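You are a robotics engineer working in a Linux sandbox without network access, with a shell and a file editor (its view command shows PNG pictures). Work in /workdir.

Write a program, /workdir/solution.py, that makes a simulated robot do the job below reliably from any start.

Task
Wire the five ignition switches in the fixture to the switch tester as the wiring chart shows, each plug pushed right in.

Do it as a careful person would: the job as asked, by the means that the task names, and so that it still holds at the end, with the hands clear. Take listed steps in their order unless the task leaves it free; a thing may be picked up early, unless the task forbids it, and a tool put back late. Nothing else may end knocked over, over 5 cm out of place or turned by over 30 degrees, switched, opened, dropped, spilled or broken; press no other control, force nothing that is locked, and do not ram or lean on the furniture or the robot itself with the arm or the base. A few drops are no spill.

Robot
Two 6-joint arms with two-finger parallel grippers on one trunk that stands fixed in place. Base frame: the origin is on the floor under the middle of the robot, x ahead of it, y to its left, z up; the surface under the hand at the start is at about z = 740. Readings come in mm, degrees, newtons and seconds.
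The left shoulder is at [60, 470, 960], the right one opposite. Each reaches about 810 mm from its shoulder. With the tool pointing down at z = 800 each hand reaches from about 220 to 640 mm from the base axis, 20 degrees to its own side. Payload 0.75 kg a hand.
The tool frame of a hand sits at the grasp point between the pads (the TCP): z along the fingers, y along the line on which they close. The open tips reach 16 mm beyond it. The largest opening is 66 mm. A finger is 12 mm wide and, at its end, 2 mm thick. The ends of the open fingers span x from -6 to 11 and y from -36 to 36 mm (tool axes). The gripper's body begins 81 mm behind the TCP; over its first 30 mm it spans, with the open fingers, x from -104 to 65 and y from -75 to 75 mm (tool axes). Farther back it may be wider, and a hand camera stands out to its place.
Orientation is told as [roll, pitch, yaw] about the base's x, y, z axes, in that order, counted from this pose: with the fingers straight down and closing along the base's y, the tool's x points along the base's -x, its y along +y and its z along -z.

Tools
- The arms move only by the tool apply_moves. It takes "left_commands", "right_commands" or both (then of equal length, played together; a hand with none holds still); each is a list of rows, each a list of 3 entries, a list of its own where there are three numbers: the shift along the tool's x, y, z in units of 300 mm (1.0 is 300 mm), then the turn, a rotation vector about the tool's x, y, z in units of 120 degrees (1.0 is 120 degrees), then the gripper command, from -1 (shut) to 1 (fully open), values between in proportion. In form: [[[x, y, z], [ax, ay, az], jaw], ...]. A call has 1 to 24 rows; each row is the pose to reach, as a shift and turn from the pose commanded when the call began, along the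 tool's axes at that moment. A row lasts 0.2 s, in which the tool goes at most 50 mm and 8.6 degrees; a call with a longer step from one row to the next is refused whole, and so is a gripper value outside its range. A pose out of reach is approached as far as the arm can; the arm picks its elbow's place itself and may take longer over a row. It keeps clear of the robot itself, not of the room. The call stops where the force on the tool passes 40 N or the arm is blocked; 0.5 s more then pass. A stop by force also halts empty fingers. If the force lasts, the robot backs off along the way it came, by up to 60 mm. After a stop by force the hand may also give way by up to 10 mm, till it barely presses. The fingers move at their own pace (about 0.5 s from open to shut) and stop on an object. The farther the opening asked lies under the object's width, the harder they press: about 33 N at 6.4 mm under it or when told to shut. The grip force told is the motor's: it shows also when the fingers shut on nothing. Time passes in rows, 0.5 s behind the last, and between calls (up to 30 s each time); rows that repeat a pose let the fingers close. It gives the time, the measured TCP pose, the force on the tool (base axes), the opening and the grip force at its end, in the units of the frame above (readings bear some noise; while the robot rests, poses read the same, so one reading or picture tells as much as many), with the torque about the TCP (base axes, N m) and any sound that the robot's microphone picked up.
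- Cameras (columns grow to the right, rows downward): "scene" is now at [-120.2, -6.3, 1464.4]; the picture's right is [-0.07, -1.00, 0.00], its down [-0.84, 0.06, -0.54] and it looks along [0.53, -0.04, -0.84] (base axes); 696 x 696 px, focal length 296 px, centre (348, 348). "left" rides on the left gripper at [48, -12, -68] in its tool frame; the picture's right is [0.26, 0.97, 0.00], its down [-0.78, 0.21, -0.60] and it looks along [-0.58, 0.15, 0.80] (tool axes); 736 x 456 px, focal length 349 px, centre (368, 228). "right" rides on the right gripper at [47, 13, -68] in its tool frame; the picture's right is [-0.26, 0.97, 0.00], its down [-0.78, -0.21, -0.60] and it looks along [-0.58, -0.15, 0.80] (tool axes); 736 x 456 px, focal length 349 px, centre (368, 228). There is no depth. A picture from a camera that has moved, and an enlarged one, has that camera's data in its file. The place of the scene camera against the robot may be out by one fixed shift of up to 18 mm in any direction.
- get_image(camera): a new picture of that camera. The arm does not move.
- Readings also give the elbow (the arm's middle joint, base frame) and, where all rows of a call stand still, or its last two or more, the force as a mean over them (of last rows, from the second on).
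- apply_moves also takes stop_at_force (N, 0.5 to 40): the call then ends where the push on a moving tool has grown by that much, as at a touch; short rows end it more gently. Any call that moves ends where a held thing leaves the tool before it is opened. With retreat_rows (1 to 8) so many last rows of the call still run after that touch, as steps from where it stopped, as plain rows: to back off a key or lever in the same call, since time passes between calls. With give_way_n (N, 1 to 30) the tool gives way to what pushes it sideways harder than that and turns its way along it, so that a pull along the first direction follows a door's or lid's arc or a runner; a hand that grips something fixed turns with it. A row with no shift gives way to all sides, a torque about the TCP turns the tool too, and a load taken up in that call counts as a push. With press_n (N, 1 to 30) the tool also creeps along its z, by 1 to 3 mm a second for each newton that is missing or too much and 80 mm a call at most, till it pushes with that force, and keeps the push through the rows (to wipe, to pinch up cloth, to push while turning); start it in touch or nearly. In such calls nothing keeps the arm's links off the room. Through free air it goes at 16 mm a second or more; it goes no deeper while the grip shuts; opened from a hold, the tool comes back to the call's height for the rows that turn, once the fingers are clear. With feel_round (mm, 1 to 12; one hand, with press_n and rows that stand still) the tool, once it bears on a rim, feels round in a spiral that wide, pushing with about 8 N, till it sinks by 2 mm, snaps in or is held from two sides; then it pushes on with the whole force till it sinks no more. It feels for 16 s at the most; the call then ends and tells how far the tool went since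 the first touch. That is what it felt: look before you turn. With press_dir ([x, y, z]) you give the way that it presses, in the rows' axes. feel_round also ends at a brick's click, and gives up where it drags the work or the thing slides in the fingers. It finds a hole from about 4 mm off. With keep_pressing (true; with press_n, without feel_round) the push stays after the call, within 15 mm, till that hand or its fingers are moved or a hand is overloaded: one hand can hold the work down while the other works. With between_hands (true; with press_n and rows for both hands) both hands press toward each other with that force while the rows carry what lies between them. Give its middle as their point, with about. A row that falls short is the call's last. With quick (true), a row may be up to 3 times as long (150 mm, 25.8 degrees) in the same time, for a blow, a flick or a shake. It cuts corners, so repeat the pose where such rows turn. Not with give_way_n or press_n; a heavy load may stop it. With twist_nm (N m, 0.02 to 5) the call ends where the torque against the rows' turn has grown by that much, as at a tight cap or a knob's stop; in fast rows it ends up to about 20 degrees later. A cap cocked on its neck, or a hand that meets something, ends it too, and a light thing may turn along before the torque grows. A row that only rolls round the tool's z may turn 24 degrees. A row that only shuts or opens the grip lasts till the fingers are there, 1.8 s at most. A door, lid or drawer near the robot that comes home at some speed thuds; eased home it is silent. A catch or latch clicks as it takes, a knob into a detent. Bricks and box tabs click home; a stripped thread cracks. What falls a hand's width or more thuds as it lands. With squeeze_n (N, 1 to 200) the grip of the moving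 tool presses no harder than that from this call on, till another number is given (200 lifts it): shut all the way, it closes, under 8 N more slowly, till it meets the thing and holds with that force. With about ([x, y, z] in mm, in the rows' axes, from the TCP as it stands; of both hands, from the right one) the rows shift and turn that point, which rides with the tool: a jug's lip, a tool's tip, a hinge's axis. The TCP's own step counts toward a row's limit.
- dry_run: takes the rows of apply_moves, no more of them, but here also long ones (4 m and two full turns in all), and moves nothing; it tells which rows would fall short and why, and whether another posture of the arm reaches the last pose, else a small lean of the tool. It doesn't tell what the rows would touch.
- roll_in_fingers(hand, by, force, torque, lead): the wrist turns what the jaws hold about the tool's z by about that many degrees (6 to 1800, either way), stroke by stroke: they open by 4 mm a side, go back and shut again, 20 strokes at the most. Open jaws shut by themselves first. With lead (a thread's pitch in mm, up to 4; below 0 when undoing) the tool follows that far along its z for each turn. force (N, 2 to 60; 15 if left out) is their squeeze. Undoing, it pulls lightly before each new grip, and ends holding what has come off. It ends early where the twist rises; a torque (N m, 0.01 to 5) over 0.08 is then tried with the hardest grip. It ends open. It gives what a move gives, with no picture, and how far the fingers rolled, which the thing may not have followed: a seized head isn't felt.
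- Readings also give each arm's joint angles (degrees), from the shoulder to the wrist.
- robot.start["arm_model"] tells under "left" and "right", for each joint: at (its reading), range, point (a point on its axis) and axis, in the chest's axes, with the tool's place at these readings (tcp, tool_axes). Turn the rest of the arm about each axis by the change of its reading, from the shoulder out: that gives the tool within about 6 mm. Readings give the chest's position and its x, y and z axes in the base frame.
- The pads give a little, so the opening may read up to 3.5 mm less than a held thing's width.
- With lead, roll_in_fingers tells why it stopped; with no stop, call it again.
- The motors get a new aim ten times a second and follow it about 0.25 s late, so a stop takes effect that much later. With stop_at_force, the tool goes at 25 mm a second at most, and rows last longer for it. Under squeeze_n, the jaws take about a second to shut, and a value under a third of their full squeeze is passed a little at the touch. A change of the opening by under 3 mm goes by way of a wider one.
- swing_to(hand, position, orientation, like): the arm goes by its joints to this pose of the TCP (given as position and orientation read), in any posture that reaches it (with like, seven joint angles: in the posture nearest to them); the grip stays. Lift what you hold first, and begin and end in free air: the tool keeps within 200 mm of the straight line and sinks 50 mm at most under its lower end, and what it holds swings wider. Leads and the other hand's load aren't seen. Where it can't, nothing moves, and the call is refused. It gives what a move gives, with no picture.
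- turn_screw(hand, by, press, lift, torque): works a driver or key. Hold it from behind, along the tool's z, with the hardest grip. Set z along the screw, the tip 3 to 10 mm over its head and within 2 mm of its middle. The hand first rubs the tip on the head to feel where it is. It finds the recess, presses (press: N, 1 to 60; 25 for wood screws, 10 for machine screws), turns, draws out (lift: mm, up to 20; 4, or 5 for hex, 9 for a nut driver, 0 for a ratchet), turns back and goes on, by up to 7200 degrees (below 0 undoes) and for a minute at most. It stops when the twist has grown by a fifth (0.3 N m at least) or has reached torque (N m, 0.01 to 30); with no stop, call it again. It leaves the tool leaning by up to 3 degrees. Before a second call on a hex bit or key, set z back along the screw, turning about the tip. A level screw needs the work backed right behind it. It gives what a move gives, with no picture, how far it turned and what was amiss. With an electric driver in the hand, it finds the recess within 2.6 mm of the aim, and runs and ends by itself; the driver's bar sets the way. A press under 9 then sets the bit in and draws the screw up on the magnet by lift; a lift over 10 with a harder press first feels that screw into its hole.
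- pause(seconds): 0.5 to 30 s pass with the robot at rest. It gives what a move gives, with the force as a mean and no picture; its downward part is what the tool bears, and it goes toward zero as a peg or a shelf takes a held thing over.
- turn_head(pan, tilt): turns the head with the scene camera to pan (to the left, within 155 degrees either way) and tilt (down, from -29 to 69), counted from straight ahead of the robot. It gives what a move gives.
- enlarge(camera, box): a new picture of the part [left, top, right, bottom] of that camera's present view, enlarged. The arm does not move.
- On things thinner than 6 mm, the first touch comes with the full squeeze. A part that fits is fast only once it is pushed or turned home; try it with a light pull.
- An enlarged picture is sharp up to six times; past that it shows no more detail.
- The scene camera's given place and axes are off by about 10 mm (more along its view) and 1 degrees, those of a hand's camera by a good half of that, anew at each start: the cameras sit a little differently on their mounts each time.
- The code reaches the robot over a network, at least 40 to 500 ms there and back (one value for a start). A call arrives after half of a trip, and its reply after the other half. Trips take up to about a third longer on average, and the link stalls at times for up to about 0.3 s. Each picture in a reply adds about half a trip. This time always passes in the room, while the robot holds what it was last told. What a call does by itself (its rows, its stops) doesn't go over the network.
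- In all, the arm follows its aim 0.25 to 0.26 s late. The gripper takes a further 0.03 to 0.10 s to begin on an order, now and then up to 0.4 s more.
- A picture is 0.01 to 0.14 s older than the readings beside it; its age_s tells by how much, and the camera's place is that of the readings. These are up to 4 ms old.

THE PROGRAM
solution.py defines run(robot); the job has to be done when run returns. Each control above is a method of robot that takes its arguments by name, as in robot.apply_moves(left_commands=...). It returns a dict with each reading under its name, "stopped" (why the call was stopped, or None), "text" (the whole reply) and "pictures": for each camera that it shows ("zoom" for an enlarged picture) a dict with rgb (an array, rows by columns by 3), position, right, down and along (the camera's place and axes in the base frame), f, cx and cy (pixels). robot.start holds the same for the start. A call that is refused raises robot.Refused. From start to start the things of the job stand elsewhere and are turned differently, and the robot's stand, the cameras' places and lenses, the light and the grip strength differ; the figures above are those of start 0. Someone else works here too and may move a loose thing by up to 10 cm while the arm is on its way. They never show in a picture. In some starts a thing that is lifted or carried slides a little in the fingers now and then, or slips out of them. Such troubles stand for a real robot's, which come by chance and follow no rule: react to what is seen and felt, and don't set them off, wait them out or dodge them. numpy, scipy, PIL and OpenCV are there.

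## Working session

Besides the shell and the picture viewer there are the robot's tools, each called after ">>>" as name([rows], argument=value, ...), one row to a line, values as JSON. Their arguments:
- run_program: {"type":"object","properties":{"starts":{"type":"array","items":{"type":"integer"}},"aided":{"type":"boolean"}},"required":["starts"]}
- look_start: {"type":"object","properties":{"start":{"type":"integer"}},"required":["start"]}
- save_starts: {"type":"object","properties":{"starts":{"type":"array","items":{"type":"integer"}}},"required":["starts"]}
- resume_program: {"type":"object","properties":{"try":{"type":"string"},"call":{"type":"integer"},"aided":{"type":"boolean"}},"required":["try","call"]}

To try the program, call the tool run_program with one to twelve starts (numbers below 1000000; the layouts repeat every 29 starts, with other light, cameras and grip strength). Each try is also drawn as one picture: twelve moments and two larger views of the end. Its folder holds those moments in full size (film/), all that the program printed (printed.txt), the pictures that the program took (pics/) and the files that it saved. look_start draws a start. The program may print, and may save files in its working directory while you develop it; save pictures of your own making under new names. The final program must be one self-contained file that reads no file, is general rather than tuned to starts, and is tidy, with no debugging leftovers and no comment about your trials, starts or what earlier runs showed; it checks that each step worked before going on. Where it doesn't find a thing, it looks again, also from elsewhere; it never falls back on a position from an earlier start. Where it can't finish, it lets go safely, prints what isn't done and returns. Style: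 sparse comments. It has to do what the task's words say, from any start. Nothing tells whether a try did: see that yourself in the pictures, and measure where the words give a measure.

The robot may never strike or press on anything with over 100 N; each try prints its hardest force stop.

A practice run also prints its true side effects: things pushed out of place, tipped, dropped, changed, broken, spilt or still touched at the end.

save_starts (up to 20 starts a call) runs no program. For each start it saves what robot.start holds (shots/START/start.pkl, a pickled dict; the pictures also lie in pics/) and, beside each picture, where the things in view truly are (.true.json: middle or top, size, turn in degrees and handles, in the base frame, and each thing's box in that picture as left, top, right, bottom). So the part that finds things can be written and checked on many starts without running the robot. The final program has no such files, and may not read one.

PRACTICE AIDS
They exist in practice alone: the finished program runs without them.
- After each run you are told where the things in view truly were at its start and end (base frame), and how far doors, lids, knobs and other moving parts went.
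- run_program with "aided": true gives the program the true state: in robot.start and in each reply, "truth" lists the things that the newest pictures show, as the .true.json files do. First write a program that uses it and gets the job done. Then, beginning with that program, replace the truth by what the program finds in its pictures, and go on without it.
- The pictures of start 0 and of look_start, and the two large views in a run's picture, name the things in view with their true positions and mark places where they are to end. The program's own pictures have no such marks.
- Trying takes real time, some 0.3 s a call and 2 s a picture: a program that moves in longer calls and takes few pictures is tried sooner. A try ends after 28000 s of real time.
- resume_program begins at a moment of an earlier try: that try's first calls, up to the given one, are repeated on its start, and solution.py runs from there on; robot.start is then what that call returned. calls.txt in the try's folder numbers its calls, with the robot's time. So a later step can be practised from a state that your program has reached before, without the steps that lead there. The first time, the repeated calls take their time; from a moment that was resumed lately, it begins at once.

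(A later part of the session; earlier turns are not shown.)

```bash
cd /workdir; wc -l dev/parts/*.py; ls runs/011_start0; cat runs/011_start0/log.txt | head -300
```

```text
   84 dev/parts/a_base.py
  163 dev/parts/b_view.py
  106 dev/parts/c_plug.py
  201 dev/parts/d_panel.py
  183 dev/parts/e_arm.py
  159 dev/parts/f_survey.py
  133 dev/parts/g_grasp.py
  155 dev/parts/h_job.py
 1184 total
calls.txt
film
film.png
log.pkl
log.txt
pics
printed.txt
solution.py
[16] yellow left [490.5 194.5 746.5] 80
[17]   lying 0.99 69 [ 0.6  3.  -3.2] [-1.6  0.7  5.1]
[18]   lying 1.00 68 [-0.1 -0.9  1.7] [-1.   0.9 -0.4]
[18]   grasp cost 6.4 clear 13 [-23.9   2.5 -11.8] err [0.1 0.5 0.9] [-4.2  4.1  8.7]
[19]   held 1.00 38 [ 3.4  0.9 23.9] [ 1.1 -0.9 -0.1] gap 11.8
[19] TROUBLE the yellow plug lies badly in the fingers
[21] white left [443.  319.  746.5] 88
[22]   lying 0.97 60 [-1.8 -0.4 -0.5] [0.8 2.4 0.4]
[23]   lying 0.98 60 [-0.2 -0.4  0.3] [ 0.3  2.7 -0.1]
[23]   grasp cost 2.4 clear 18 [-12.   0.  -0.] err [0.6 1.1 0.4] [-5.2  4.2  2.3]
[24]   held 0.81 27 [ 2.4  0.5 16.7] [ 0.   0.3 -0.2] gap 11.9
[25]   sight True [-38.9   2.9  70. ] -> [-39.7   3.2  69.5]
[26]   held 0.94 36 [ 0.7  1.7 20.9] [ 0.7 -8.1  0.5] gap 11.9
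[26] TROUBLE the white plug lies badly in the fingers
[28] red left [377.5 346.  746.5] 92
[29]   lying 1.00 64 [-1.4  5.1 -5.5] [-0.5 -0.3 -0.4]
[30]   lying 1.00 62 [ 0.2 -1.9  1.8] [ 0.5 -1.1  0.3]
[30]   grasp cost 0.0 clear 61 [-0. -0.  0.] err [1.4 0.6 2.9] [-7.6  4.3 13. ]
[31]   held 0.99 40 [ 5.5  1.1 13.9] [ 0.3 -3.1  1.3] gap 12.1
[32]   sight True [-38.2   0.3  71.3] -> [-37.6   0.6  71.3]
[33]   held 0.98 44 [ 5.9  0.6 12.8] [-0.4 -2.1  0.5] gap 12.1
[34]   sight True [-21.8   0.8  -0.4] -> [-22.1   0.6  -0.5]
[34]   aim [-15.4  -2.    0.6]
[34]   aim [-14.7   0.1  -0.1]
[34]   probe [-3.   0.6 -2. ] [-10.6   5.    5.1]
[34]   push 12 [ 4.   0.8 -2.7] [-19.8   7.3  10.2] ['heard: snap']
[36] red right [ 394.5 -172.5  746.5] -88
[37]   lying 1.00 62 [-0.1 -2.6 -2.6] [ 1.   0.8 -0.6]
[38]   lying 1.00 63 [-0.2  0.8  0.4] [-0.4  0.  -0.1]
[38]   grasp cost 0.0 clear 73 [ 0.  0. -0.] err [ 1.6 -0.8  1.7] [-6.8 -6.9  7.9]
[39]   held 0.99 37 [ 5.5 -1.  13.2] [-0.2 -1.9 -0. ] gap 11.7
[40]   sight True [-33.9  -2.   71. ] -> [-33.5  -2.6  71.1]
[41]   held 1.00 42 [ 6.  -0.6 12.3] [ 0.1 -0.2 -0.2] gap 11.7
[42]   sight True [-21.4  -1.6  -2. ] -> [-22.1  -1.3  -2.3]
[42]   aim [-16.2   0.9   0.1]
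[42]   probe [-3.7 -0.4 -2.2] [-12.1 -10.6   3.3]
[42]   push 12 [ 3.1 -0.1 -2.5] [-17.5 -13.4   8.6] ['heard: snap']
[44] blue left [268.  254.  746.5] 104
[45]   lying 0.96 62 [-2.5  2.4 -3.3] [-1.8  2.   2.8]
[46]   lying 1.00 61 [-0.4 -0.   0.3] [1.3 0.9 0.4]
[46]   grasp cost 0.0 clear 135 [-0. -0.  0.] err [1.4 0.3 2.3] [-4.6  6.  10.4]
[47]   held 1.00 32 [ 5.5  1.1 13.1] [ 0.5  0.3 -1.3] gap 11.8
[48]   sight True [-38.9   1.3  67.7] -> [-39.1   1.2  67.6]
[49]   held 1.00 44 [ 6.   0.8 12.1] [ 0.2  0.6 -1.2] gap 11.8
[50]   sight True [-22.2   1.1  -0.6] -> [-23.    1.4  -0.5]
[50]   aim [-16.7  -0.7  -1.4]
[50]   aim [-14.1  -0.3  -0.2]
[50]   probe [-4.   0.5 -1.1] [-12.5   8.6   3.5]
[50]   push 12 [ 3.1  0.3 -2.1] [-18.4  10.8  10.9] ['heard: snap']
[52] blue right [ 358.5 -287.   746.5] -80
[53]   lying 1.00 64 [ 0.5 -3.2 -3. ] [-0.4  0.8  1.5]
[54]   lying 1.00 58 [-0.3  1.   1. ] [-0.5 -0.  -0.1]
[54]   grasp cost 0.0 clear 116 [-0.  0. -0.] err [ 0.9 -0.8  1.1] [-5.9 -3.8 11.6]
[55]   held 0.95 36 [ 4.7 -0.8 13.1] [-0.2 -1.3  0.6] gap 11.9
[56]   sight True [-35.   -1.1  70.5] -> [-35.1  -1.1  70. ]
[57]   held 1.00 42 [ 4.7 -0.8 12.9] [ 0.2 -0.5 -0.2] gap 11.9
[58]   sight True [-21.   -2.1  -0.9] -> [-21.1  -1.9  -0.8]
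[58]   aim [-15.8   1.4  -1.5]
[58]   aim [-14.2   1.3  -1. ]
[58]   aim [-11.4   1.    2.4]
[59]   held 1.00 43 [ 4.8 -0.8 12.9] [ 0.1 -0.7 -0.1] gap 11.9
[60]   sight True [-20.4  -0.6  -1.3] -> [-20.4  -0.6  -1.2]
[60]   aim [-15.2   0.7  -0.1]
[60]   probe [-2.5 -0.6 -1.8] [-11.3  -6.4   3.9]
[60]   push 12 [ 4.  -0.3 -2.7] [-21.3 -10.8  11. ] ['heard: snap']
[62] white right [ 580.5 -515.   746.5] -8
[63]   lying 0.72 38 [ 10.5  16.6 -16.5] [-0.1 -1.   8.1]
   !! call 163 t 256.1 stopped in row 3 (right hand): the force on the tool passed its limit at 53 N (the readings are from after the stop); the commanded pose is now the measured one ['stopped in row 3 (right hand): the force on the tool passed its limit at 53 N (the readings are from after the stop); the commanded pose is now the measured one']
[63] TROUBLE the right arm was stopped: stopped in row 3 (right hand): the force on the tool passed its limit at 53 N (the readings are from after the stop); the commanded pose is now the measured one
[65] green left [311.  337.5 746.5] 88
[66]   lying 0.98 63 [-1.   3.9 -4.7] [-1.2  0.2  1.3]
[67]   lying 1.00 57 [-0.3 -1.   1.5] [ 3.8 -0.5  0.8]
[67]   grasp cost 0.0 clear 93 [-0.  0.  0.] err [-0.9  0.6  2.4] [-6.3  0.9 15.5]
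[68]   held 0.99 38 [ 3.5  0.7 15.3] [ 0.1 -1.2  0.8] gap 11.7
[69]   sight True [-37.9  -0.2  69.4] -> [-38.   -0.2  69.5]
[70]   held 1.00 42 [ 2.4  1.3 17.9] [ 0.4 -3.6  1.3] gap 11.7
[71]   sight True [-17.4   1.9  -3. ] -> [-17.5   2.1  -3.4]
[71]   aim [-16.9  -0.1  -1.8]
[71]   aim [-13.7   0.   -1.5]
[71]   aim [-12.4  -1.2  -0.6]
[71]   probe [-3.1  1.5 -2.9] [-7.3  5.7  0.9]
[71]   push 12 [ 1.9  1.4 -3.8] [-19.1  11.    9.2] []
[71]   push 18 [ 6.6  1.6 -5. ] [-19.3  11.4  10.9] ['heard: snap']
[73] green right [ 277.5 -202.5  746.5] -88
[74]   lying 0.99 60 [-0.2 -4.7 -3.7] [-0.7 -0.2  0. ]
[75]   lying 0.99 56 [-0.1  1.6  1.5] [-6.1  0.8 -1.1]
[75]   grasp cost 0.0 clear 160 [-0.  0.  0.] err [ 2.4 -0.6  1.1] [-4.9 -6.1  7.6]
[76]   held 0.90 35 [ 5.4 -1.3 13.9] [-0.4 -3.3  0. ] gap 12.0
[77]   sight True [-38.7  -2.5  67.9] -> [-38.8  -2.5  67.8]
[78]   held 1.00 44 [ 5.8 -0.8 12.9] [ 0.  -0.8 -0.3] gap 12.0
[79]   sight True [-23.7  -0.4  -3.5] -> [-23.7  -0.1  -3.7]
[79]   aim [-15.1   0.8  -0.2]
[79]   probe [-3.  -0.7 -2.5] [-11.1  -7.4   5.4]
[79]   push 12 [ 4.2 -0.5 -3. ] [-21.6 -12.   10.8] ['heard: snap']
[81] yellow right [ 447.5 -341.   746.5] -96
[82]   lying 1.00 64 [-1.  -3.7 -3.2] [0.4 0.3 0.4]
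[83]   lying 1.00 56 [-0.   1.2  1.4] [0.2 0.5 0.3]
[83]   grasp cost 0.0 clear 28 [-0. -0. -0.] err [ 1.4 -2.   1.5] [-9.  -2.4  8.8]
[84]   held 1.00 38 [ 5.6 -0.8 13.4] [-0.1 -1.  -0.2] gap 11.7
[85]   sight True [-38.9  -0.3  70.7] -> [-39.2  -0.3  70.8]
[86]   held 1.00 42 [ 6.  -0.6 12.4] [-0.1  0.6  0.4] gap 11.7
[87]   sight True [-20.4  -3.1  -4.8] -> [-20.4  -3.1  -4.6]
[87]   aim [-16.    1.1  -0.4]
[87]   aim [-14.9  -0.9  -2.8]
[87]   aim [-13.5  -0.9  -1.5]
[87]   probe [-6.6  1.6 -6.6] [-6.9 -3.5  3.3]
[88]   held 1.00 40 [ 5.9 -0.7 12.7] [-0.2  0.2  0.4] gap 11.7
[89]   sight True [-18.6  -2.2  -1.1] -> [-17.9  -1.9  -1.3]
[89]   aim [-16.9  -0.4  -1. ]
[89]   aim [-12.9  -0.   -1.5]
[89]   aim [-12.3  -0.4  -0.7]
[89]   probe [-4.   0.2 -1.8] [-10.5  -9.5   4. ]
[89]   push 12 [ 3.7  0.5 -1.9] [-16.9 -14.3   7.4] ['heard: snap']
[91] yellow left [401.5 233.  746.5] 80
[92]   lying 0.81 26 [ -0.3  13.2 -16.8] [-8.8 -0.1 -1.1]
[92] TROUBLE the yellow plug is not where it was
[94] yellow left [401.5 233.  746.5] 80
[95]   lying 0.75 26 [  0.2  13.5 -18.2] [-9.7  1.3 -1.3]
[95] TROUBLE the yellow plug is not where it was
[97] yellow left [401.5 233.  746.5] 80
[98]   lying 0.77 33 [ -0.9   9.2 -11.1] [-15.2  -1.1   0.9]
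[98] TROUBLE the yellow plug is not where it was
[100] white left [426.  143.  746.5] 28
[101]   lying 0.61 53 [  6.2   6.5 -13. ] [-36.8   3.2 -22.4]
[102]   lying 0.58 30 [-7.  -7.4 14.2] [-26.7   2.4   3.8]
[102] TROUBLE the white plug is not where it was
[104] yellow left [402.5 232.5 746.5] 88
[105]   lying 0.87 44 [-0.6  4.3 -5.2] [-0.6 -0.7 -0.6]
[106]   lying 0.90 39 [-0.2 -0.7  1.5] [-0.6 -0.1  0.5]
[106]   grasp cost 0.0 clear 33 [0. 0. 0.] err [1.7 0.7 2.8] [-5.1  2.9 10.9]
[107]   held 0.91 25 [ 7.   1.6 17.7] [-0.9  8.   2.1] gap 12.0
[107] TROUBLE the yellow plug lies badly in the fingers
[109] white left [406.  168.  746.5] 16
[110]   lying 0.90 31 [-7.  -2.8  8.9] [-15.1   3.8   2.2]
[110] TROUBLE the white plug is not where it was
[112] yellow left [381.  244.  746.5] 68
[113]   lying 0.72 58 [ 0.6  3.5 -3.6] [-0.7  1.3 -0.4]
[114]   lying 0.77 56 [-0.4 -0.6  0.6] [ 0.8  0.5 -0.1]
[114]   grasp cost 0.0 clear 59 [0. 0. 0.] err [0.5 1.3 2.3] [-7.7  6.5 10. ]
[115]   held 0.86 26 [ 4.1  0.9 15.7] [-0.  -3.4  0.3] gap 12.0
[116]   sight True [-38.7  -0.1  74.2] -> [-38.8   0.1  74. ]
[117]   held 0.80 34 [ 5.1  0.6 13.5] [ 0.2 -2.4  0.6] gap 12.0
[118]   sight True [-22.6   0.5  -2.2] -> [-22.4   0.5  -2. ]
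[118]   aim [-16.1   0.4  -1. ]
[118]   aim [-14.   -1.9   0.3]
[118]   aim [-11.7  -0.2  -1. ]
[118]   probe [-3.9  0.8 -1.7] [-10.4   4.8   3.9]
[118]   push 12 [ 3.4  0.7 -2.6] [-20.5  10.2  11.1] ['heard: snap']
[120] white left [502.5 163.  746.5] -8
[121]   lying 0.81 42 [11.9  3.  -8.2] [-16.6  -0.2  -0.2]
[122]   lying 0.74 37 [4.7 2.9 0.9] [19.6 -4.2 -5.2]
   !! call 326 t 504.4 None ['heard: pop']
[122]   grasp cost 12.5 clear 5 [36.   1.9  5.8] err [-11.4 -22.5   5.4] [-29.8  10.6  20. ]
[122] TROUBLE the white plug is not in the fingers
[124] white left [507.5 168.5 746.5] 0
[125]   lying 0.72 40 [12.5  5.6 -8.3] [-4.  -4.7 -5. ]
[126]   lying 0.71 26 [-6.4 -4.2  6.2] [ 9.7 -2.2 -0. ]
[126] TROUBLE the white plug is not where it was
[128] white left [508.  168.  746.5] 0
[129]   lying 0.75 42 [ 9.5  3.8 -5. ] [ 6.6 -3.4 -3.4]
[130]   lying 0.80 36 [-3.2 -0.9  1. ] [ 9.2 -2.1  0.3]
   !! call 347 t 538.8 None ['heard: pop']
[130]   grasp cost 22.5 clear 1 [36.  0.  0.] err [-4.  -8.1  2.7] [-12.8   2.9  13.2]
[131]   held 0.86 39 [-3.7  2.3 26.4] [ 0.9 -4.7 -0.1] gap 11.6
[131] TROUBLE the white plug lies badly in the fingers
[133] white right [ 579.  -514.5  746.5] -8
[134]   lying 0.66 27 [ 1.3 14.9 -8.9] [-2.4  1.5  8.1]
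[134] TROUBLE the white plug is not where it was
[138] white right [ 588.5 -513.5  746.5] -8
   !! call 366 t 570.5 stopped in row 11 (right hand): the force on the tool passed its limit at 53 N (the readings are from after the stop); the commanded pose is now the measured one ['stopped in row 11 (right hand): the force on the tool passed its limit at 53 N (the readings are from after the stop); the commanded pose is now the measured one']
[138] TROUBLE the right arm was stopped: stopped in row 11 (right hand): the force on the tool passed its limit at 53 N (the readings are from after the stop); the commanded pose is now the measured one
[140] END [{0, 1, 2, 3}, {0, 1, 3, 4}]
```

```bash
cd /workdir; cat dev/parts/a_base.py dev/parts/b_view.py dev/parts/c_plug.py dev/parts/d_panel.py
```

```text
"""Wires the five switches to the tester as the chart shows, one plug at a time."""
import itertools

import cv2
import numpy as np
from numpy.linalg import inv, norm
from scipy import ndimage
from scipy.optimize import least_squares, linear_sum_assignment
from scipy.spatial.transform import Rotation

TABLE = 740.0
X, Y, Z = np.eye(3)
DOWN = np.diag([-1.0, 1.0, -1.0])

# Plug frame: origin in the middle of the body, x toward the pin, z up.
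BODY = np.array([13.0, 6.5, 6.5])
ROUNDING = 1.2
PIN_TIP = 23.0
LYING = TABLE + BODY[2]

# Panel frame: origin at the middle socket, x into the box, y to the left, z up.
SOCKET_Z = 780.0
SOCKETS = np.array([[0.0, y, 0.0] for y in (100, 50, 0, -50, -100)])
RING, DISC, DISC_OFFSET = 3.6, 8.97, np.array([0.26, 0.0, 1.9])

# log(red/green) and log(blue/green), relative to the bench top.
COLOURS = {"red": (1.15, 0.03), "yellow": (0.33, -1.3), "green": (-0.7, -0.42),
           "blue": (-0.35, 0.7), "white": (0.13, 0.11)}


class Trouble(Exception):
    """A step did not work out and has to be tried afresh."""


# ---------------------------------------------------------------- geometry

def turn(degrees):
    return cv2.Rodrigues(np.radians(np.array(degrees, float)))[0]


def angles(rotation):
    return Rotation.from_matrix(rotation).as_rotvec(degrees=True)


def pose(point=(0, 0, 0), rotation=np.eye(3)):
    result = np.eye(4)
    result[:3, :3], result[:3, 3] = rotation, point
    return result


def place(frame, points):
    return np.asarray(points, float) @ frame[:3, :3].T + frame[:3, 3]


def shifted(frame, shift):
    return pose(shift) @ frame


def heading(frame):
    return np.degrees(np.arctan2(frame[1, 0], frame[0, 0]))


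def unit(vectors):
    return vectors / np.maximum(norm(vectors, axis=-1, keepdims=True), 1e-9)


def ramp(value, low, high):
    return np.clip((value - low) / (high - low), 0, 1)


def grid(*axes):
    return np.stack(np.meshgrid(*axes, indexing="ij"), -1).reshape(-1, len(axes)).astype(float)


def in_fingers(points, gap, slack):
    """Tells which points of the tool frame lie in a finger: its tapered end or its round base."""
    x, up = points[..., 0], 16 - points[..., 2]
    side = np.abs(points[..., 1]) - gap / 2
    end = ((up > -slack) & (side < 2.5 + 0.43 * np.clip(up, 0, 48) + slack)
           & (x > -1.4 - 0.36 * up - slack) & (x < 8.3 + 0.2 * up + slack))
    base = (np.hypot(x - 17, np.minimum(up - 62, 0)) < 8 + slack) & (side < 24 + slack)
    return (end | base) & (side > 0.1 * np.clip(up, 0, 50))


# ---------------------------------------------------------------- pictures

def camera_pose(picture):
    axes = np.array([picture[key] for key in ("right", "down", "along")]).T
    return pose(picture["position"], Rotation.from_matrix(axes).as_matrix())


def log_chroma(rgb):
    logs = np.log(cv2.GaussianBlur(rgb, (0, 0), 0.8) + 4)
    return logs[..., [0, 2]] - logs[..., [1]]


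def bench_tint(picture):
    """The commonest greenish colour in a picture, which serves as white balance."""
    rgb = picture["rgb"].astype(np.float32)
    chroma = log_chroma(rgb)[rgb[..., 1] > 70]
    counts = np.histogram2d(*chroma.T, bins=60, range=[[-0.3, 0.0]] * 2)[0]
    peak = ndimage.gaussian_filter(counts, 3, mode="constant").argmax()
    return np.array(np.unravel_index(peak, counts.shape)) / 200 - 0.2975


class View:
    """A picture with its camera's pose: in the room, or in the tool frame for a hand camera."""

    def __init__(self, picture, camera, tint, gap=None):
        self.rgb = picture["rgb"].astype(np.float32)
        self.grey = self.rgb.mean(2)
        self.f, self.centre = picture["f"], np.array([picture["cx"], picture["cy"]])
        self.camera, self.tint, self.gap = camera, tint, gap
        self.held = None
        self.maps = {}

    @property
    def eye(self):
        return self.camera[:3, 3]

    def project(self, points):
        local = (np.asarray(points, float) - self.eye) @ self.camera[:3, :3]
        return self.centre + self.f * local[..., :2] / np.maximum(local[..., 2:], 1.0)

    def on_level(self, pixels, height):
        flat = (np.asarray(pixels, float) - self.centre) / self.f
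        rays = np.concatenate([flat, np.ones_like(flat[..., :1])], -1) @ self.camera[:3, :3].T
        return self.eye + rays * (height - self.eye[2]) / rays[..., 2:]

    def scale(self, point):
        """Pixels per mm at a point."""
        return self.f / max((point - self.eye) @ self.camera[:3, 2], 1.0)

    def sees(self, points, slack=1.0):
        pixels = self.project(points)
        seen = np.all((pixels > 3) & (pixels < np.array(self.grey.shape[::-1]) - 3), -1)
        if self.gap is not None:
            rays = points - self.eye
            reach = np.minimum(norm(rays, axis=-1, keepdims=True) - 1.5, 125)
            rays = unit(rays) * reach
            for part in np.linspace(0.15, 1, 44):
                seen &= ~in_fingers(self.eye + rays * part, self.gap, slack)
                if self.held is not None and part > 0.4:
                    seen &= ~in_plug(place(inv(self.held), self.eye + rays * part), slack)
        return seen

    def likeness(self, colour):
        """For each pixel, from 0 to 1, how much it looks like a lead of that colour."""
        if colour not in self.maps:
            chroma = log_chroma(self.rgb) - self.tint.astype(np.float32)
            wanted = np.array(COLOURS[colour], np.float32)
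            if colour == "white":
                like = ramp(norm(chroma - wanted, axis=2), 0.12, 0.05) * ramp(self.grey, 50, 75)
            else:
                along = chroma @ unit(wanted)
                across = np.abs(chroma @ unit(wanted[::-1] * np.float32([1, -1])))
                like = (ramp(along / norm(wanted), 0.3, 0.55) * ramp(across - 0.3 * along, 0.1, 0)
                        * ramp(self.rgb.max(2), 15, 30))
            self.maps[colour] = like.astype(np.float32)
        return self.maps[colour]


def sample(image, pixels, order=1):
    where = [pixels[..., 1] - 0.5, pixels[..., 0] - 0.5]
    return ndimage.map_coordinates(image, where, order=order, mode="nearest")


def peaks(response, offsets):
    """The place and the height of each row's peak; a peak at a row's end has no height."""
    rows = np.arange(len(response))
    best = response.argmax(1)
    inner = np.clip(best, 1, response.shape[1] - 2)
    a, b, c = (response[rows, inner + k] for k in (-1, 0, 1))
    fraction = np.clip(0.5 * (a - c) / np.minimum(a - 2 * b + c, -1e-9), -0.5, 0.5)
    return offsets[inner] + fraction * (offsets[1] - offsets[0]), np.where(best == inner, b, 0.0)


def fit_edges(view, start, prior, spread, measure, widths, pivot=np.zeros(3)):
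    """Moves a model till its edges lie on those of the picture.

    measure(pose, width) gives model points, the edge pixels found for them, their normals and
    their tolerances in pixels. Returns the pose and which of the last points agree with it.
    """
    def posed(x):
        return prior @ pose(pivot + x[:3], turn(x[3:])) @ pose(-pivot)

    offset = pose(-pivot) @ inv(prior) @ start @ pose(pivot)
    x = np.r_[offset[:3, 3], angles(offset[:3, :3])]
    stiffness = 1 / np.square(np.asarray(spread, float))
    for width in widths:
        points, pixels, normals, tolerance = measure(posed(x), width)

        def misfit(x):
            return ((view.project(place(posed(x), points)) - pixels) * normals).sum(1) / tolerance

        for _ in range(6):
            error = misfit(x)
            slope = np.array([(misfit(x + step) - error) / 0.01 for step in np.eye(6) * 0.01]).T
            weighted = slope.T / (1 + (error / max(1.0, 2.5 * width)) ** 2)
            x = x - np.linalg.solve(weighted @ slope + np.diag(stiffness), weighted @ error + stiffness * x)
    return posed(x), points[np.abs(misfit(x)) < 2]


def image_normals(view, points, along, outward):
    """Unit normals, in the picture, of edges that run along given ways through given points."""
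    pixels = view.project(points)
    normals = unit(view.project(points + 0.01 * along) - pixels)[:, ::-1] * [1, -1]
    side = ((view.project(points + 0.01 * outward) - pixels) * normals).sum(1)
    return pixels, normals * np.sign(side)[:, None]


def find_fingers(view, gap):
    """Where the open fingers seem to be in the tool frame, or None."""
    points, along, outward = [], [], []
    for side in (-1, 1):
        front, back = np.array([[-1.38, side * (gap / 2 - 0.1), 15.85], [8.34, side * (gap / 2 - 0.1), 15.85]])
        for start, run in ((front, [-10.8, side * 3.0, -30]), (front, back - front),
                           (back + side * 2.47 * Y, [3.6, side * 7.74, -18])):
            for part in np.linspace(0.12, 0.88, 12):
                points.append(start + part * np.array(run))
                along.append(run)
                outward.append(points[-1] - [3, side * (gap / 2 + 1.5), 6])
    points, along, outward = map(np.array, (points, along, outward))
    bright = cv2.GaussianBlur(view.rgb.max(2), (0, 0), 0.6) + 30

    steps = np.arange(-14, 14.1)
    shifts = grid(steps, steps, steps[::2]) @ view.camera[:3, :3].T
    normals = 3 * image_normals(view, points, along, outward)[1]
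    pixels = view.project(points + shifts[:, None])
    soft = np.log(cv2.GaussianBlur(bright, (0, 0), 1.5))
    contrast = np.minimum(sample(soft, pixels + normals, 0) - sample(soft, pixels - normals, 0), 0.6)

    def measure(frame, width):
        pixels, normals = image_normals(view, place(frame, points), along, outward)
        offsets = np.linspace(-1, 1, 49) * (width * 4 + 2)
        profile = sample(bright, pixels[:, None] + offsets[:, None] * normals[:, None])
        step = offsets[1] - offsets[0]
        found, height = peaks(ndimage.gaussian_filter1d(profile, 0.8 / step, order=1, mode="nearest"), offsets)
        good = height / step > 4
        return points[good], (pixels + found[:, None] * normals)[good], normals[good], 0.4

    frame, agree = fit_edges(view, pose(shifts[contrast.mean(1).argmax()]), np.eye(4), [5] * 3 + [0.3] * 3,
                             measure, (2, 1, 0.4), view.eye)
    both = min((agree[:, 1] > 0).sum(), (agree[:, 1] < 0).sum())
    return frame if both >= 24 else None


# ---------------------------------------------------------------- plugs

CELL = 1.5
CELLS = grid(np.arange(170, 680, CELL), np.arange(-660, 660, CELL), [LYING]).reshape(340, 880, 3)
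CORNERS = grid((-1, 1), (-1, 1), (-1, 1)) * (BODY - ROUNDING)


def sleeve_radius(x):
    return np.interp(x, (-23.01, -23, -13), (2.4, 3.0, 4.0))


def in_plug(points, slack):
    x, radial = points[..., 0], norm(points[..., 1:], axis=-1)
    return (np.all(np.abs(points) < BODY + slack, -1) | ((x < 0) & (x > -45) & (radial < sleeve_radius(x) + slack))
            | ((x > 0) & (x < PIN_TIP + slack) & (radial < 2.9 + slack)))


def plug_outline(eye, spacing):
    """Points, tangents and outward normals of a plug's coloured outline, seen from eye (plug frame)."""
    ahead = unit(-eye)
    right = unit(np.cross(ahead, [0.3, 0.9, 0.1]))
    rays = CORNERS - eye
    flat = np.c_[rays @ right, rays @ np.cross(ahead, right)] / (rays @ ahead)[:, None]
    hull = cv2.convexHull(flat.astype(np.float32) * 1000, returnPoints=False).ravel()
    points, along, outward = [], [], []
    for a, b in zip(CORNERS[hull], CORNERS[np.roll(hull, 1)]):
        normal = unit(np.cross(a - eye, b - eye))
        normal *= np.sign(normal @ a)
        count = max(2, int(norm(np.cross(b - a, ahead)) / spacing))
        for part in (np.arange(count) + 0.5) / count:
            points.append(a + part * (b - a) + ROUNDING * normal)
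            along.append(b - a)
            outward.append(normal)
    for side in (-1, 1):
        normal = side * unit(np.cross(X, eye))
        for x in np.arange(-21.5, -13.5, spacing):
            points.append(x * X + sleeve_radius(x) * normal)
            along.append(X + 0.1 * normal)
            outward.append(normal)
    points, along, outward = map(np.array, (points, along, outward))
    beside = points + 1.2 * outward
    rays = beside[:, None] + np.arange(-30, 30.0)[:, None] * unit(beside - eye)[:, None]
    rays[..., 0] = np.where(rays[..., 0] > BODY[0] + 1, 99, rays[..., 0])
    free = ~in_plug(rays, 0.0).any(1)
    return points[free], along[free], outward[free]


def search_plug(view, colour, frames, shifts):
    """The best of the given poses and shifts for a plug of that colour, and its score."""
    like = view.likeness(colour)
    best = (-1.0, frames[0])
    for frame in frames:
        edge, _, outward = plug_outline(place(inv(frame), view.eye), 2.0)
        tail = grid(np.arange(-29, -13, 3), [0], [0])
        inside = place(frame, np.r_[edge - 1.8 * outward, grid((-8, 0, 8), (-3, 3), [0]), tail, tail])
        outside = place(frame, np.r_[edge + 2.0 * outward])
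        if view.gap is not None and len(shifts) < 400:
            inside, outside = (p[view.sees(p)] for p in (inside, outside))
        if min(len(inside), len(outside)) < 8:
            continue
        score = (sample(like, view.project(inside + shifts[:, None]), 0).mean(1)
                 - sample(like, view.project(outside + shifts[:, None]), 0).mean(1))
        if score.max() > best[0]:
            best = (score.max(), shifted(frame, shifts[score.argmax()]))
    return best


def fit_plug(view, colour, start, prior, spread):
    """The plug's pose from its outline, and how many mm of that outline were found."""
    like = view.likeness(colour)
    scale = view.scale(start[:3, 3])
    spacing = 0.5

    def measure(frame, width):
        points, along, outward = plug_outline(place(inv(frame), view.eye), spacing)
        seen = view.sees(place(frame, points), 1.2)
        points, along, outward = points[seen], along[seen], outward[seen]
        pixels, normals = image_normals(view, place(frame, points), along @ frame[:3, :3].T, outward @ frame[:3, :3].T)
        offsets = np.arange(-(width * scale + 4), width * scale + 4, 0.5)
        line = pixels[:, None] + offsets[:, None] * normals[:, None]
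        change = norm([ndimage.gaussian_filter1d(sample(view.rgb[..., k], line), 2, order=1, mode="nearest")
                       for k in range(3)], axis=0)
        span = max(2.0, 0.35 * scale) * normals[:, None]
        leaves = np.clip(sample(like, line - span) - sample(like, line + span), 0, 1)
        found, height = peaks(np.sqrt(change) * leaves, offsets)
        good = height > 0.45
        return points[good], (pixels + found[:, None] * normals)[good], normals[good], max(0.15 * scale, 0.4)

    frame, agree = fit_edges(view, start, prior, spread, measure, (2.5, 1.5, 0.8, 0.4))
    return frame, len(agree) * spacing


def plugs_on_bench(view, colour, like, long_enough):
    """All that looks like a lying plug in a view of the room, as (score, pose). The maps are over CELLS."""
    thick = ndimage.gaussian_filter(like, 3.5)
    blobs = ((thick == ndimage.maximum_filter(thick, 13)) & (thick > 0.45)
             & (ndimage.uniform_filter(like, 31) < 0.6) & long_enough)
    shifts = grid(np.arange(-6, 6.1, 1.5), np.arange(-6, 6.1, 1.5), [0])
    found = []
    for centre in CELLS[blobs][np.argsort(-thick[blobs])[:8]]:
        score, frame = search_plug(view, colour, [pose(centre, turn(a * Z)) for a in range(0, 360, 20)], shifts)
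        frames = [frame @ pose(rotation=turn(a * Z)) for a in range(-12, 13, 4)]
        found.append(search_plug(view, colour, frames, shifts / 3))
    return found


# ---------------------------------------------------------------- panels and chart

def face_points(left, top, width, height, per_mm):
    """A grid over a panel's face, as seen from the front."""
    rows, columns = np.mgrid[:int(height * per_mm), :int(width * per_mm)] / per_mm
    return np.dstack([np.full_like(rows, DISC_OFFSET[0]), left - columns, top - rows])


def detail(image):
    logs = np.log(image + 20)
    return np.tanh(6 * (cv2.GaussianBlur(logs, (0, 0), 0.8) - cv2.GaussianBlur(logs, (0, 0), 2.5)))


def find_rings(view):
    """Pixels of the thin light rings on dark ground in a view of the room."""
    points = face_points(200, 130, 400, 260, 2) + view.on_level(np.array(view.grey.shape[::-1]) / 2, SOCKET_Z)
    pixels = view.project(points)
    face = np.log(sample(cv2.GaussianBlur(view.grey, (0, 0), 0.5), pixels) + 30)

    def at(radius, angle):
        shift = np.float32([[1, 0, 2 * radius * np.cos(angle)], [0, 1, 2 * radius * np.sin(angle)]])
        return cv2.warpAffine(face, shift, face.shape[::-1], borderMode=cv2.BORDER_REPLICATE)

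    ridges, grounds = [], []
    for angle in np.radians(np.arange(0, 360, 30)):
        grounds.append(np.maximum(at(RING - 1.9, angle), at(RING + 1.9, angle)))
        ridges.append(np.max([at(RING + slack, angle) for slack in (-0.4, 0, 0.4)], 0) - grounds[-1])
    score = np.sort(ridges, 0)[1:7].mean(0)
    hits = (score == ndimage.maximum_filter(score, 21)) & (score > 0.15) & (np.ptp(grounds, axis=0) < 0.45)
    return pixels[hits & view.sees(points)]


def socket_rows(spots):
    """The pose and the length of each row of five evenly spaced spots that faces the robot."""
    rows = []
    for a, b in itertools.permutations(spots, 2):
        if 185 < norm(a - b) < 220 and a[1] - b[1] > 160:
            misses = [norm(spots - (a + (b - a) * k / 4), axis=1).min() for k in (1, 2, 3)]
            frame = pose((a + b) / 2, turn(np.degrees(np.arctan2(b[0] - a[0], a[1] - b[1])) * Z))
            if sorted(misses)[1] < 4 and all(norm(frame[:3, 3] - row[:3, 3]) > 100 for row, _ in rows):
                rows.append((frame, norm(a - b)))
    return rows


class Panel:
    """The front of the fixture or the tester: five sockets, each under its label."""

    def __init__(self, frame):
        self.frame = frame
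        self.taken = set()
        around = np.radians(np.arange(0, 360, 10))
        self.spokes = np.c_[0 * around, np.cos(around), np.sin(around)]
        self.label_edges = np.zeros((0, 3)), np.zeros((0, 3))
        self.labels = self.template = self.light = None

    def seat(self, index, short=0.0, aside=0.0, up=0.0):
        """The pose of a plug that is right in a socket, or that far off it."""
        return self.frame @ pose(SOCKETS[index] + [-BODY[0] - short, aside, up])

    def learn(self, view, frame):
        """Takes the look of the face and the outlines of its labels from a clear view."""
        face = sample(view.grey, view.project(place(frame, face_points(125, 32, 250, 44, 3))))
        self.template = detail(ndimage.uniform_filter(face, 3)[::3, ::3])
        self.labels, edges, normals = [], [], []
        for socket in SOCKETS:
            points = face_points(11, 32, 22, 19.5, 5) + socket
            patch = ndimage.gaussian_filter(sample(view.grey, view.project(place(frame, points))), 1.0)
            low, high = np.percentile(patch, (4, 96))
            self.light = np.median(patch) > (low + high) / 2
            ink = (patch > (low + high) / 2) != self.light
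            self.labels.append(ink)
            down, right = np.gradient(patch)
            slope = np.hypot(down, right) + 1e-6
            rim = ink & ~ndimage.binary_erosion(ink) & view.sees(place(frame, points), 3.0)
            brighter = np.dstack([0 * slope, -right / slope, -down / slope])
            exact = points + brighter * (((low + high) / 2 - patch) / slope / 5).clip(-0.3, 0.3)[..., None]
            edges.append(exact[rim][::4])
            normals.append(brighter[rim][::4])
        self.label_edges = np.concatenate(edges), np.concatenate(normals)

    def search(self, view, frame, reach):
        """Slides the learnt face over the picture, by up to reach; returns the pose that matches best."""
        points = face_points(125 + reach, 32 + reach, 250 + 2 * reach, 44 + 2 * reach, 1)
        template = self.template.copy()
        for index in self.taken:
            template[20:, 12 + 50 * index:38 + 50 * index] = 0
        coarse = place(frame, points[::2, ::2])
        seen = view.sees(coarse, 2.0)
        if not seen.any():
            return frame
        clear = np.zeros(view.grey.shape, np.float32)
        columns, rows = view.project(coarse[seen]).astype(int).T
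        clear[rows, columns] = 1
        size = int(3 * view.scale(coarse[seen].mean(0))) + 2
        clear = cv2.erode(cv2.dilate(clear, np.ones((size, size))), np.ones((2 * size, 2 * size)))
        centre = np.average(place(inv(frame), coarse[seen]), 0, norm(coarse[seen] - view.eye, axis=1) ** -2) * Y
        away = place(frame, centre) - view.eye
        grey = cv2.GaussianBlur(view.grey, (0, 0), 0.3 * size / 3)
        depths, rolls, yaws = (np.arange(-count, count + 1) * step for count, step in (
            (int(min(reach / norm(away), 0.3) / 0.03), 0.03), (reach // 18, 2.5), (reach // 40, 6)))
        best = (-np.inf, frame)
        for depth, roll, yaw in itertools.product(depths, rolls, yaws):
            trial = shifted(frame, away * depth) @ pose(centre, turn([roll, 0, yaw])) @ pose(-centre)
            pixels = (view.project(place(trial, points)) - 0.5).astype(np.float32)
            face = cv2.remap(grey, pixels, None, cv2.INTER_LINEAR, borderMode=cv2.BORDER_REPLICATE)
            match = cv2.matchTemplate(detail(face) * cv2.remap(clear, pixels, None, 0), template, cv2.TM_CCORR)
            _, score, _, (column, row) = cv2.minMaxLoc(match)
            if score > best[0]:
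                best = (score, trial @ pose([0, reach - column, reach - row]))
        return best[1]

    def model(self, labels=True):
        """Points on the free sockets' rings and discs and on the labels, their normals, and which are rings."""
        free = [socket for index, socket in enumerate(SOCKETS) if index not in self.taken]
        rings = [socket + RING * self.spokes for socket in free]
        discs = [socket + DISC_OFFSET + DISC * self.spokes for socket in free]
        edges, normals = self.label_edges if labels else (np.zeros((0, 3)), np.zeros((0, 3)))
        points = np.concatenate(rings + discs + [edges])
        outward = np.concatenate([self.spokes] * (2 * len(free)) + [normals])
        return points, outward, np.arange(len(points)) < len(free) * len(self.spokes)

    def in_sight(self, view, frame):
        return view.sees(place(frame, self.model()[0]), 1.5).sum()

    def fit(self, view, start, prior, spread, pivot=np.zeros(3), labels=True):
        """The face's pose from rings, discs and labels, and the model points that were found."""
        model, outward, is_ring = self.model(labels)

        def measure(frame, width):
            points, ways = place(frame, model), outward @ frame[:3, :3].T
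            pixels, normals = image_normals(view, points, np.cross(frame[:3, 0], ways), ways)
            scale = view.f / norm(points - view.eye, axis=1).mean()
            offsets = np.arange(-(width * scale + 3), width * scale + 3, 0.4)
            profile = sample(view.grey, pixels[:, None] + offsets[:, None] * normals[:, None])
            blur = max(0.8, 0.2 * scale) / 0.4
            step = ndimage.gaussian_filter1d(profile, blur, order=1, mode="nearest") * blur
            ridge = -ndimage.gaussian_filter1d(profile, blur, order=2, mode="nearest", truncate=6) * blur ** 2
            found, height = peaks(np.where(is_ring[:, None], ridge, step), offsets)
            good = (height > 2.0) & view.sees(points, 1.5)
            return model[good], (pixels + found[:, None] * normals)[good], normals[good], max(0.15 * scale, 0.35)

        return fit_edges(view, start, prior, spread, measure, (2.0, 1.2, 0.6, 0.35), pivot)


def glyph_shape(ink):
    rows, columns = np.nonzero(ink)
    ink = ink[rows.min():rows.max() + 1, columns.min():columns.max() + 1].astype(np.float32)
    shape = cv2.GaussianBlur(cv2.resize(ink, (20, 24), interpolation=cv2.INTER_AREA), (0, 0), 1.0).ravel()
    return unit(shape - shape.mean())


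def read_chart(view, fixture, tester):
    """For each colour, its socket on the fixture and on the tester; None if the chart can't be read."""
    bars = {}
    for colour in COLOURS:
        if colour == "white":
            continue
        parts, count = ndimage.label(ndimage.binary_closing(view.likeness(colour) > 0.5, iterations=2))
        for box, index in zip(ndimage.find_objects(parts), range(1, count + 1)):
            pixels = np.argwhere(parts[box] == index)[:, ::-1] + [box[1].start, box[0].start]
            length = np.ptp(pixels[:, 0])
            if length < 100 or not 0.02 < len(pixels) / length ** 2 < 0.1:
                continue
            line = np.polyfit(*pixels.T, 1)
            ends = np.array([[x, np.polyval(line, x)] for x in (pixels[:, 0].min(), pixels[:, 0].max())])
            if view.on_level(ends.mean(0), TABLE)[0] > tester.frame[0, 3] + 90:
                bars[colour] = ends
    if len(bars) < 4:
        return None

    # Straighten the chart: the bars become 200 px long and their rows 32 px apart.
    order = sorted(bars, key=lambda colour: bars[colour][0, 1])
    ends = np.array([bars[colour] for colour in order])
    gaps = np.diff(ends[:, :, 1].mean(1))
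    rows = np.r_[0, np.cumsum(np.round(gaps / gaps.min()))].astype(int).tolist()
    goal = np.array([[[60, 64 + 32 * row], [260, 64 + 32 * row]] for row in rows], float)
    warp = cv2.findHomography(ends.reshape(-1, 2), goal.reshape(-1, 2) * 2)[0]
    chart = cv2.warpPerspective(view.grey, warp, (640, 480), borderMode=cv2.BORDER_REPLICATE)
    ink = chart < 0.6 * ndimage.maximum_filter(ndimage.uniform_filter(chart, 5), 41)
    parts, count = ndimage.label(ink)
    glyphs = [{}, {}]
    for box, index in zip(ndimage.find_objects(parts), range(1, count + 1)):
        height, width = (side.stop - side.start for side in box)
        y, x = ((side.stop + side.start) / 4 for side in box)
        if 36 < height < 64 and 12 < width < 70 and (12 < x < 55 or 265 < x < 308):
            glyphs[int(x > 160)][int(round((y - 60) / 32))] = glyph_shape(parts[box] == index)
    lines = sorted(glyphs[0].keys() & glyphs[1].keys())
    spare = [row for row in lines if row not in rows]
    if len(lines) != 5 or len(spare) != 1:
        return None

    sockets = []
    for column, panel in zip(glyphs, (fixture, tester)):
        match = np.array([[column[row] @ glyph_shape(label) for label in panel.labels] for row in rows + spare])
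        chosen = linear_sum_assignment(-match)[1]
        if match[range(5), chosen].min() < 0.5:
            return None
        sockets.append(chosen.tolist())
    return dict(zip(order + ["white"], zip(*sockets)))
```

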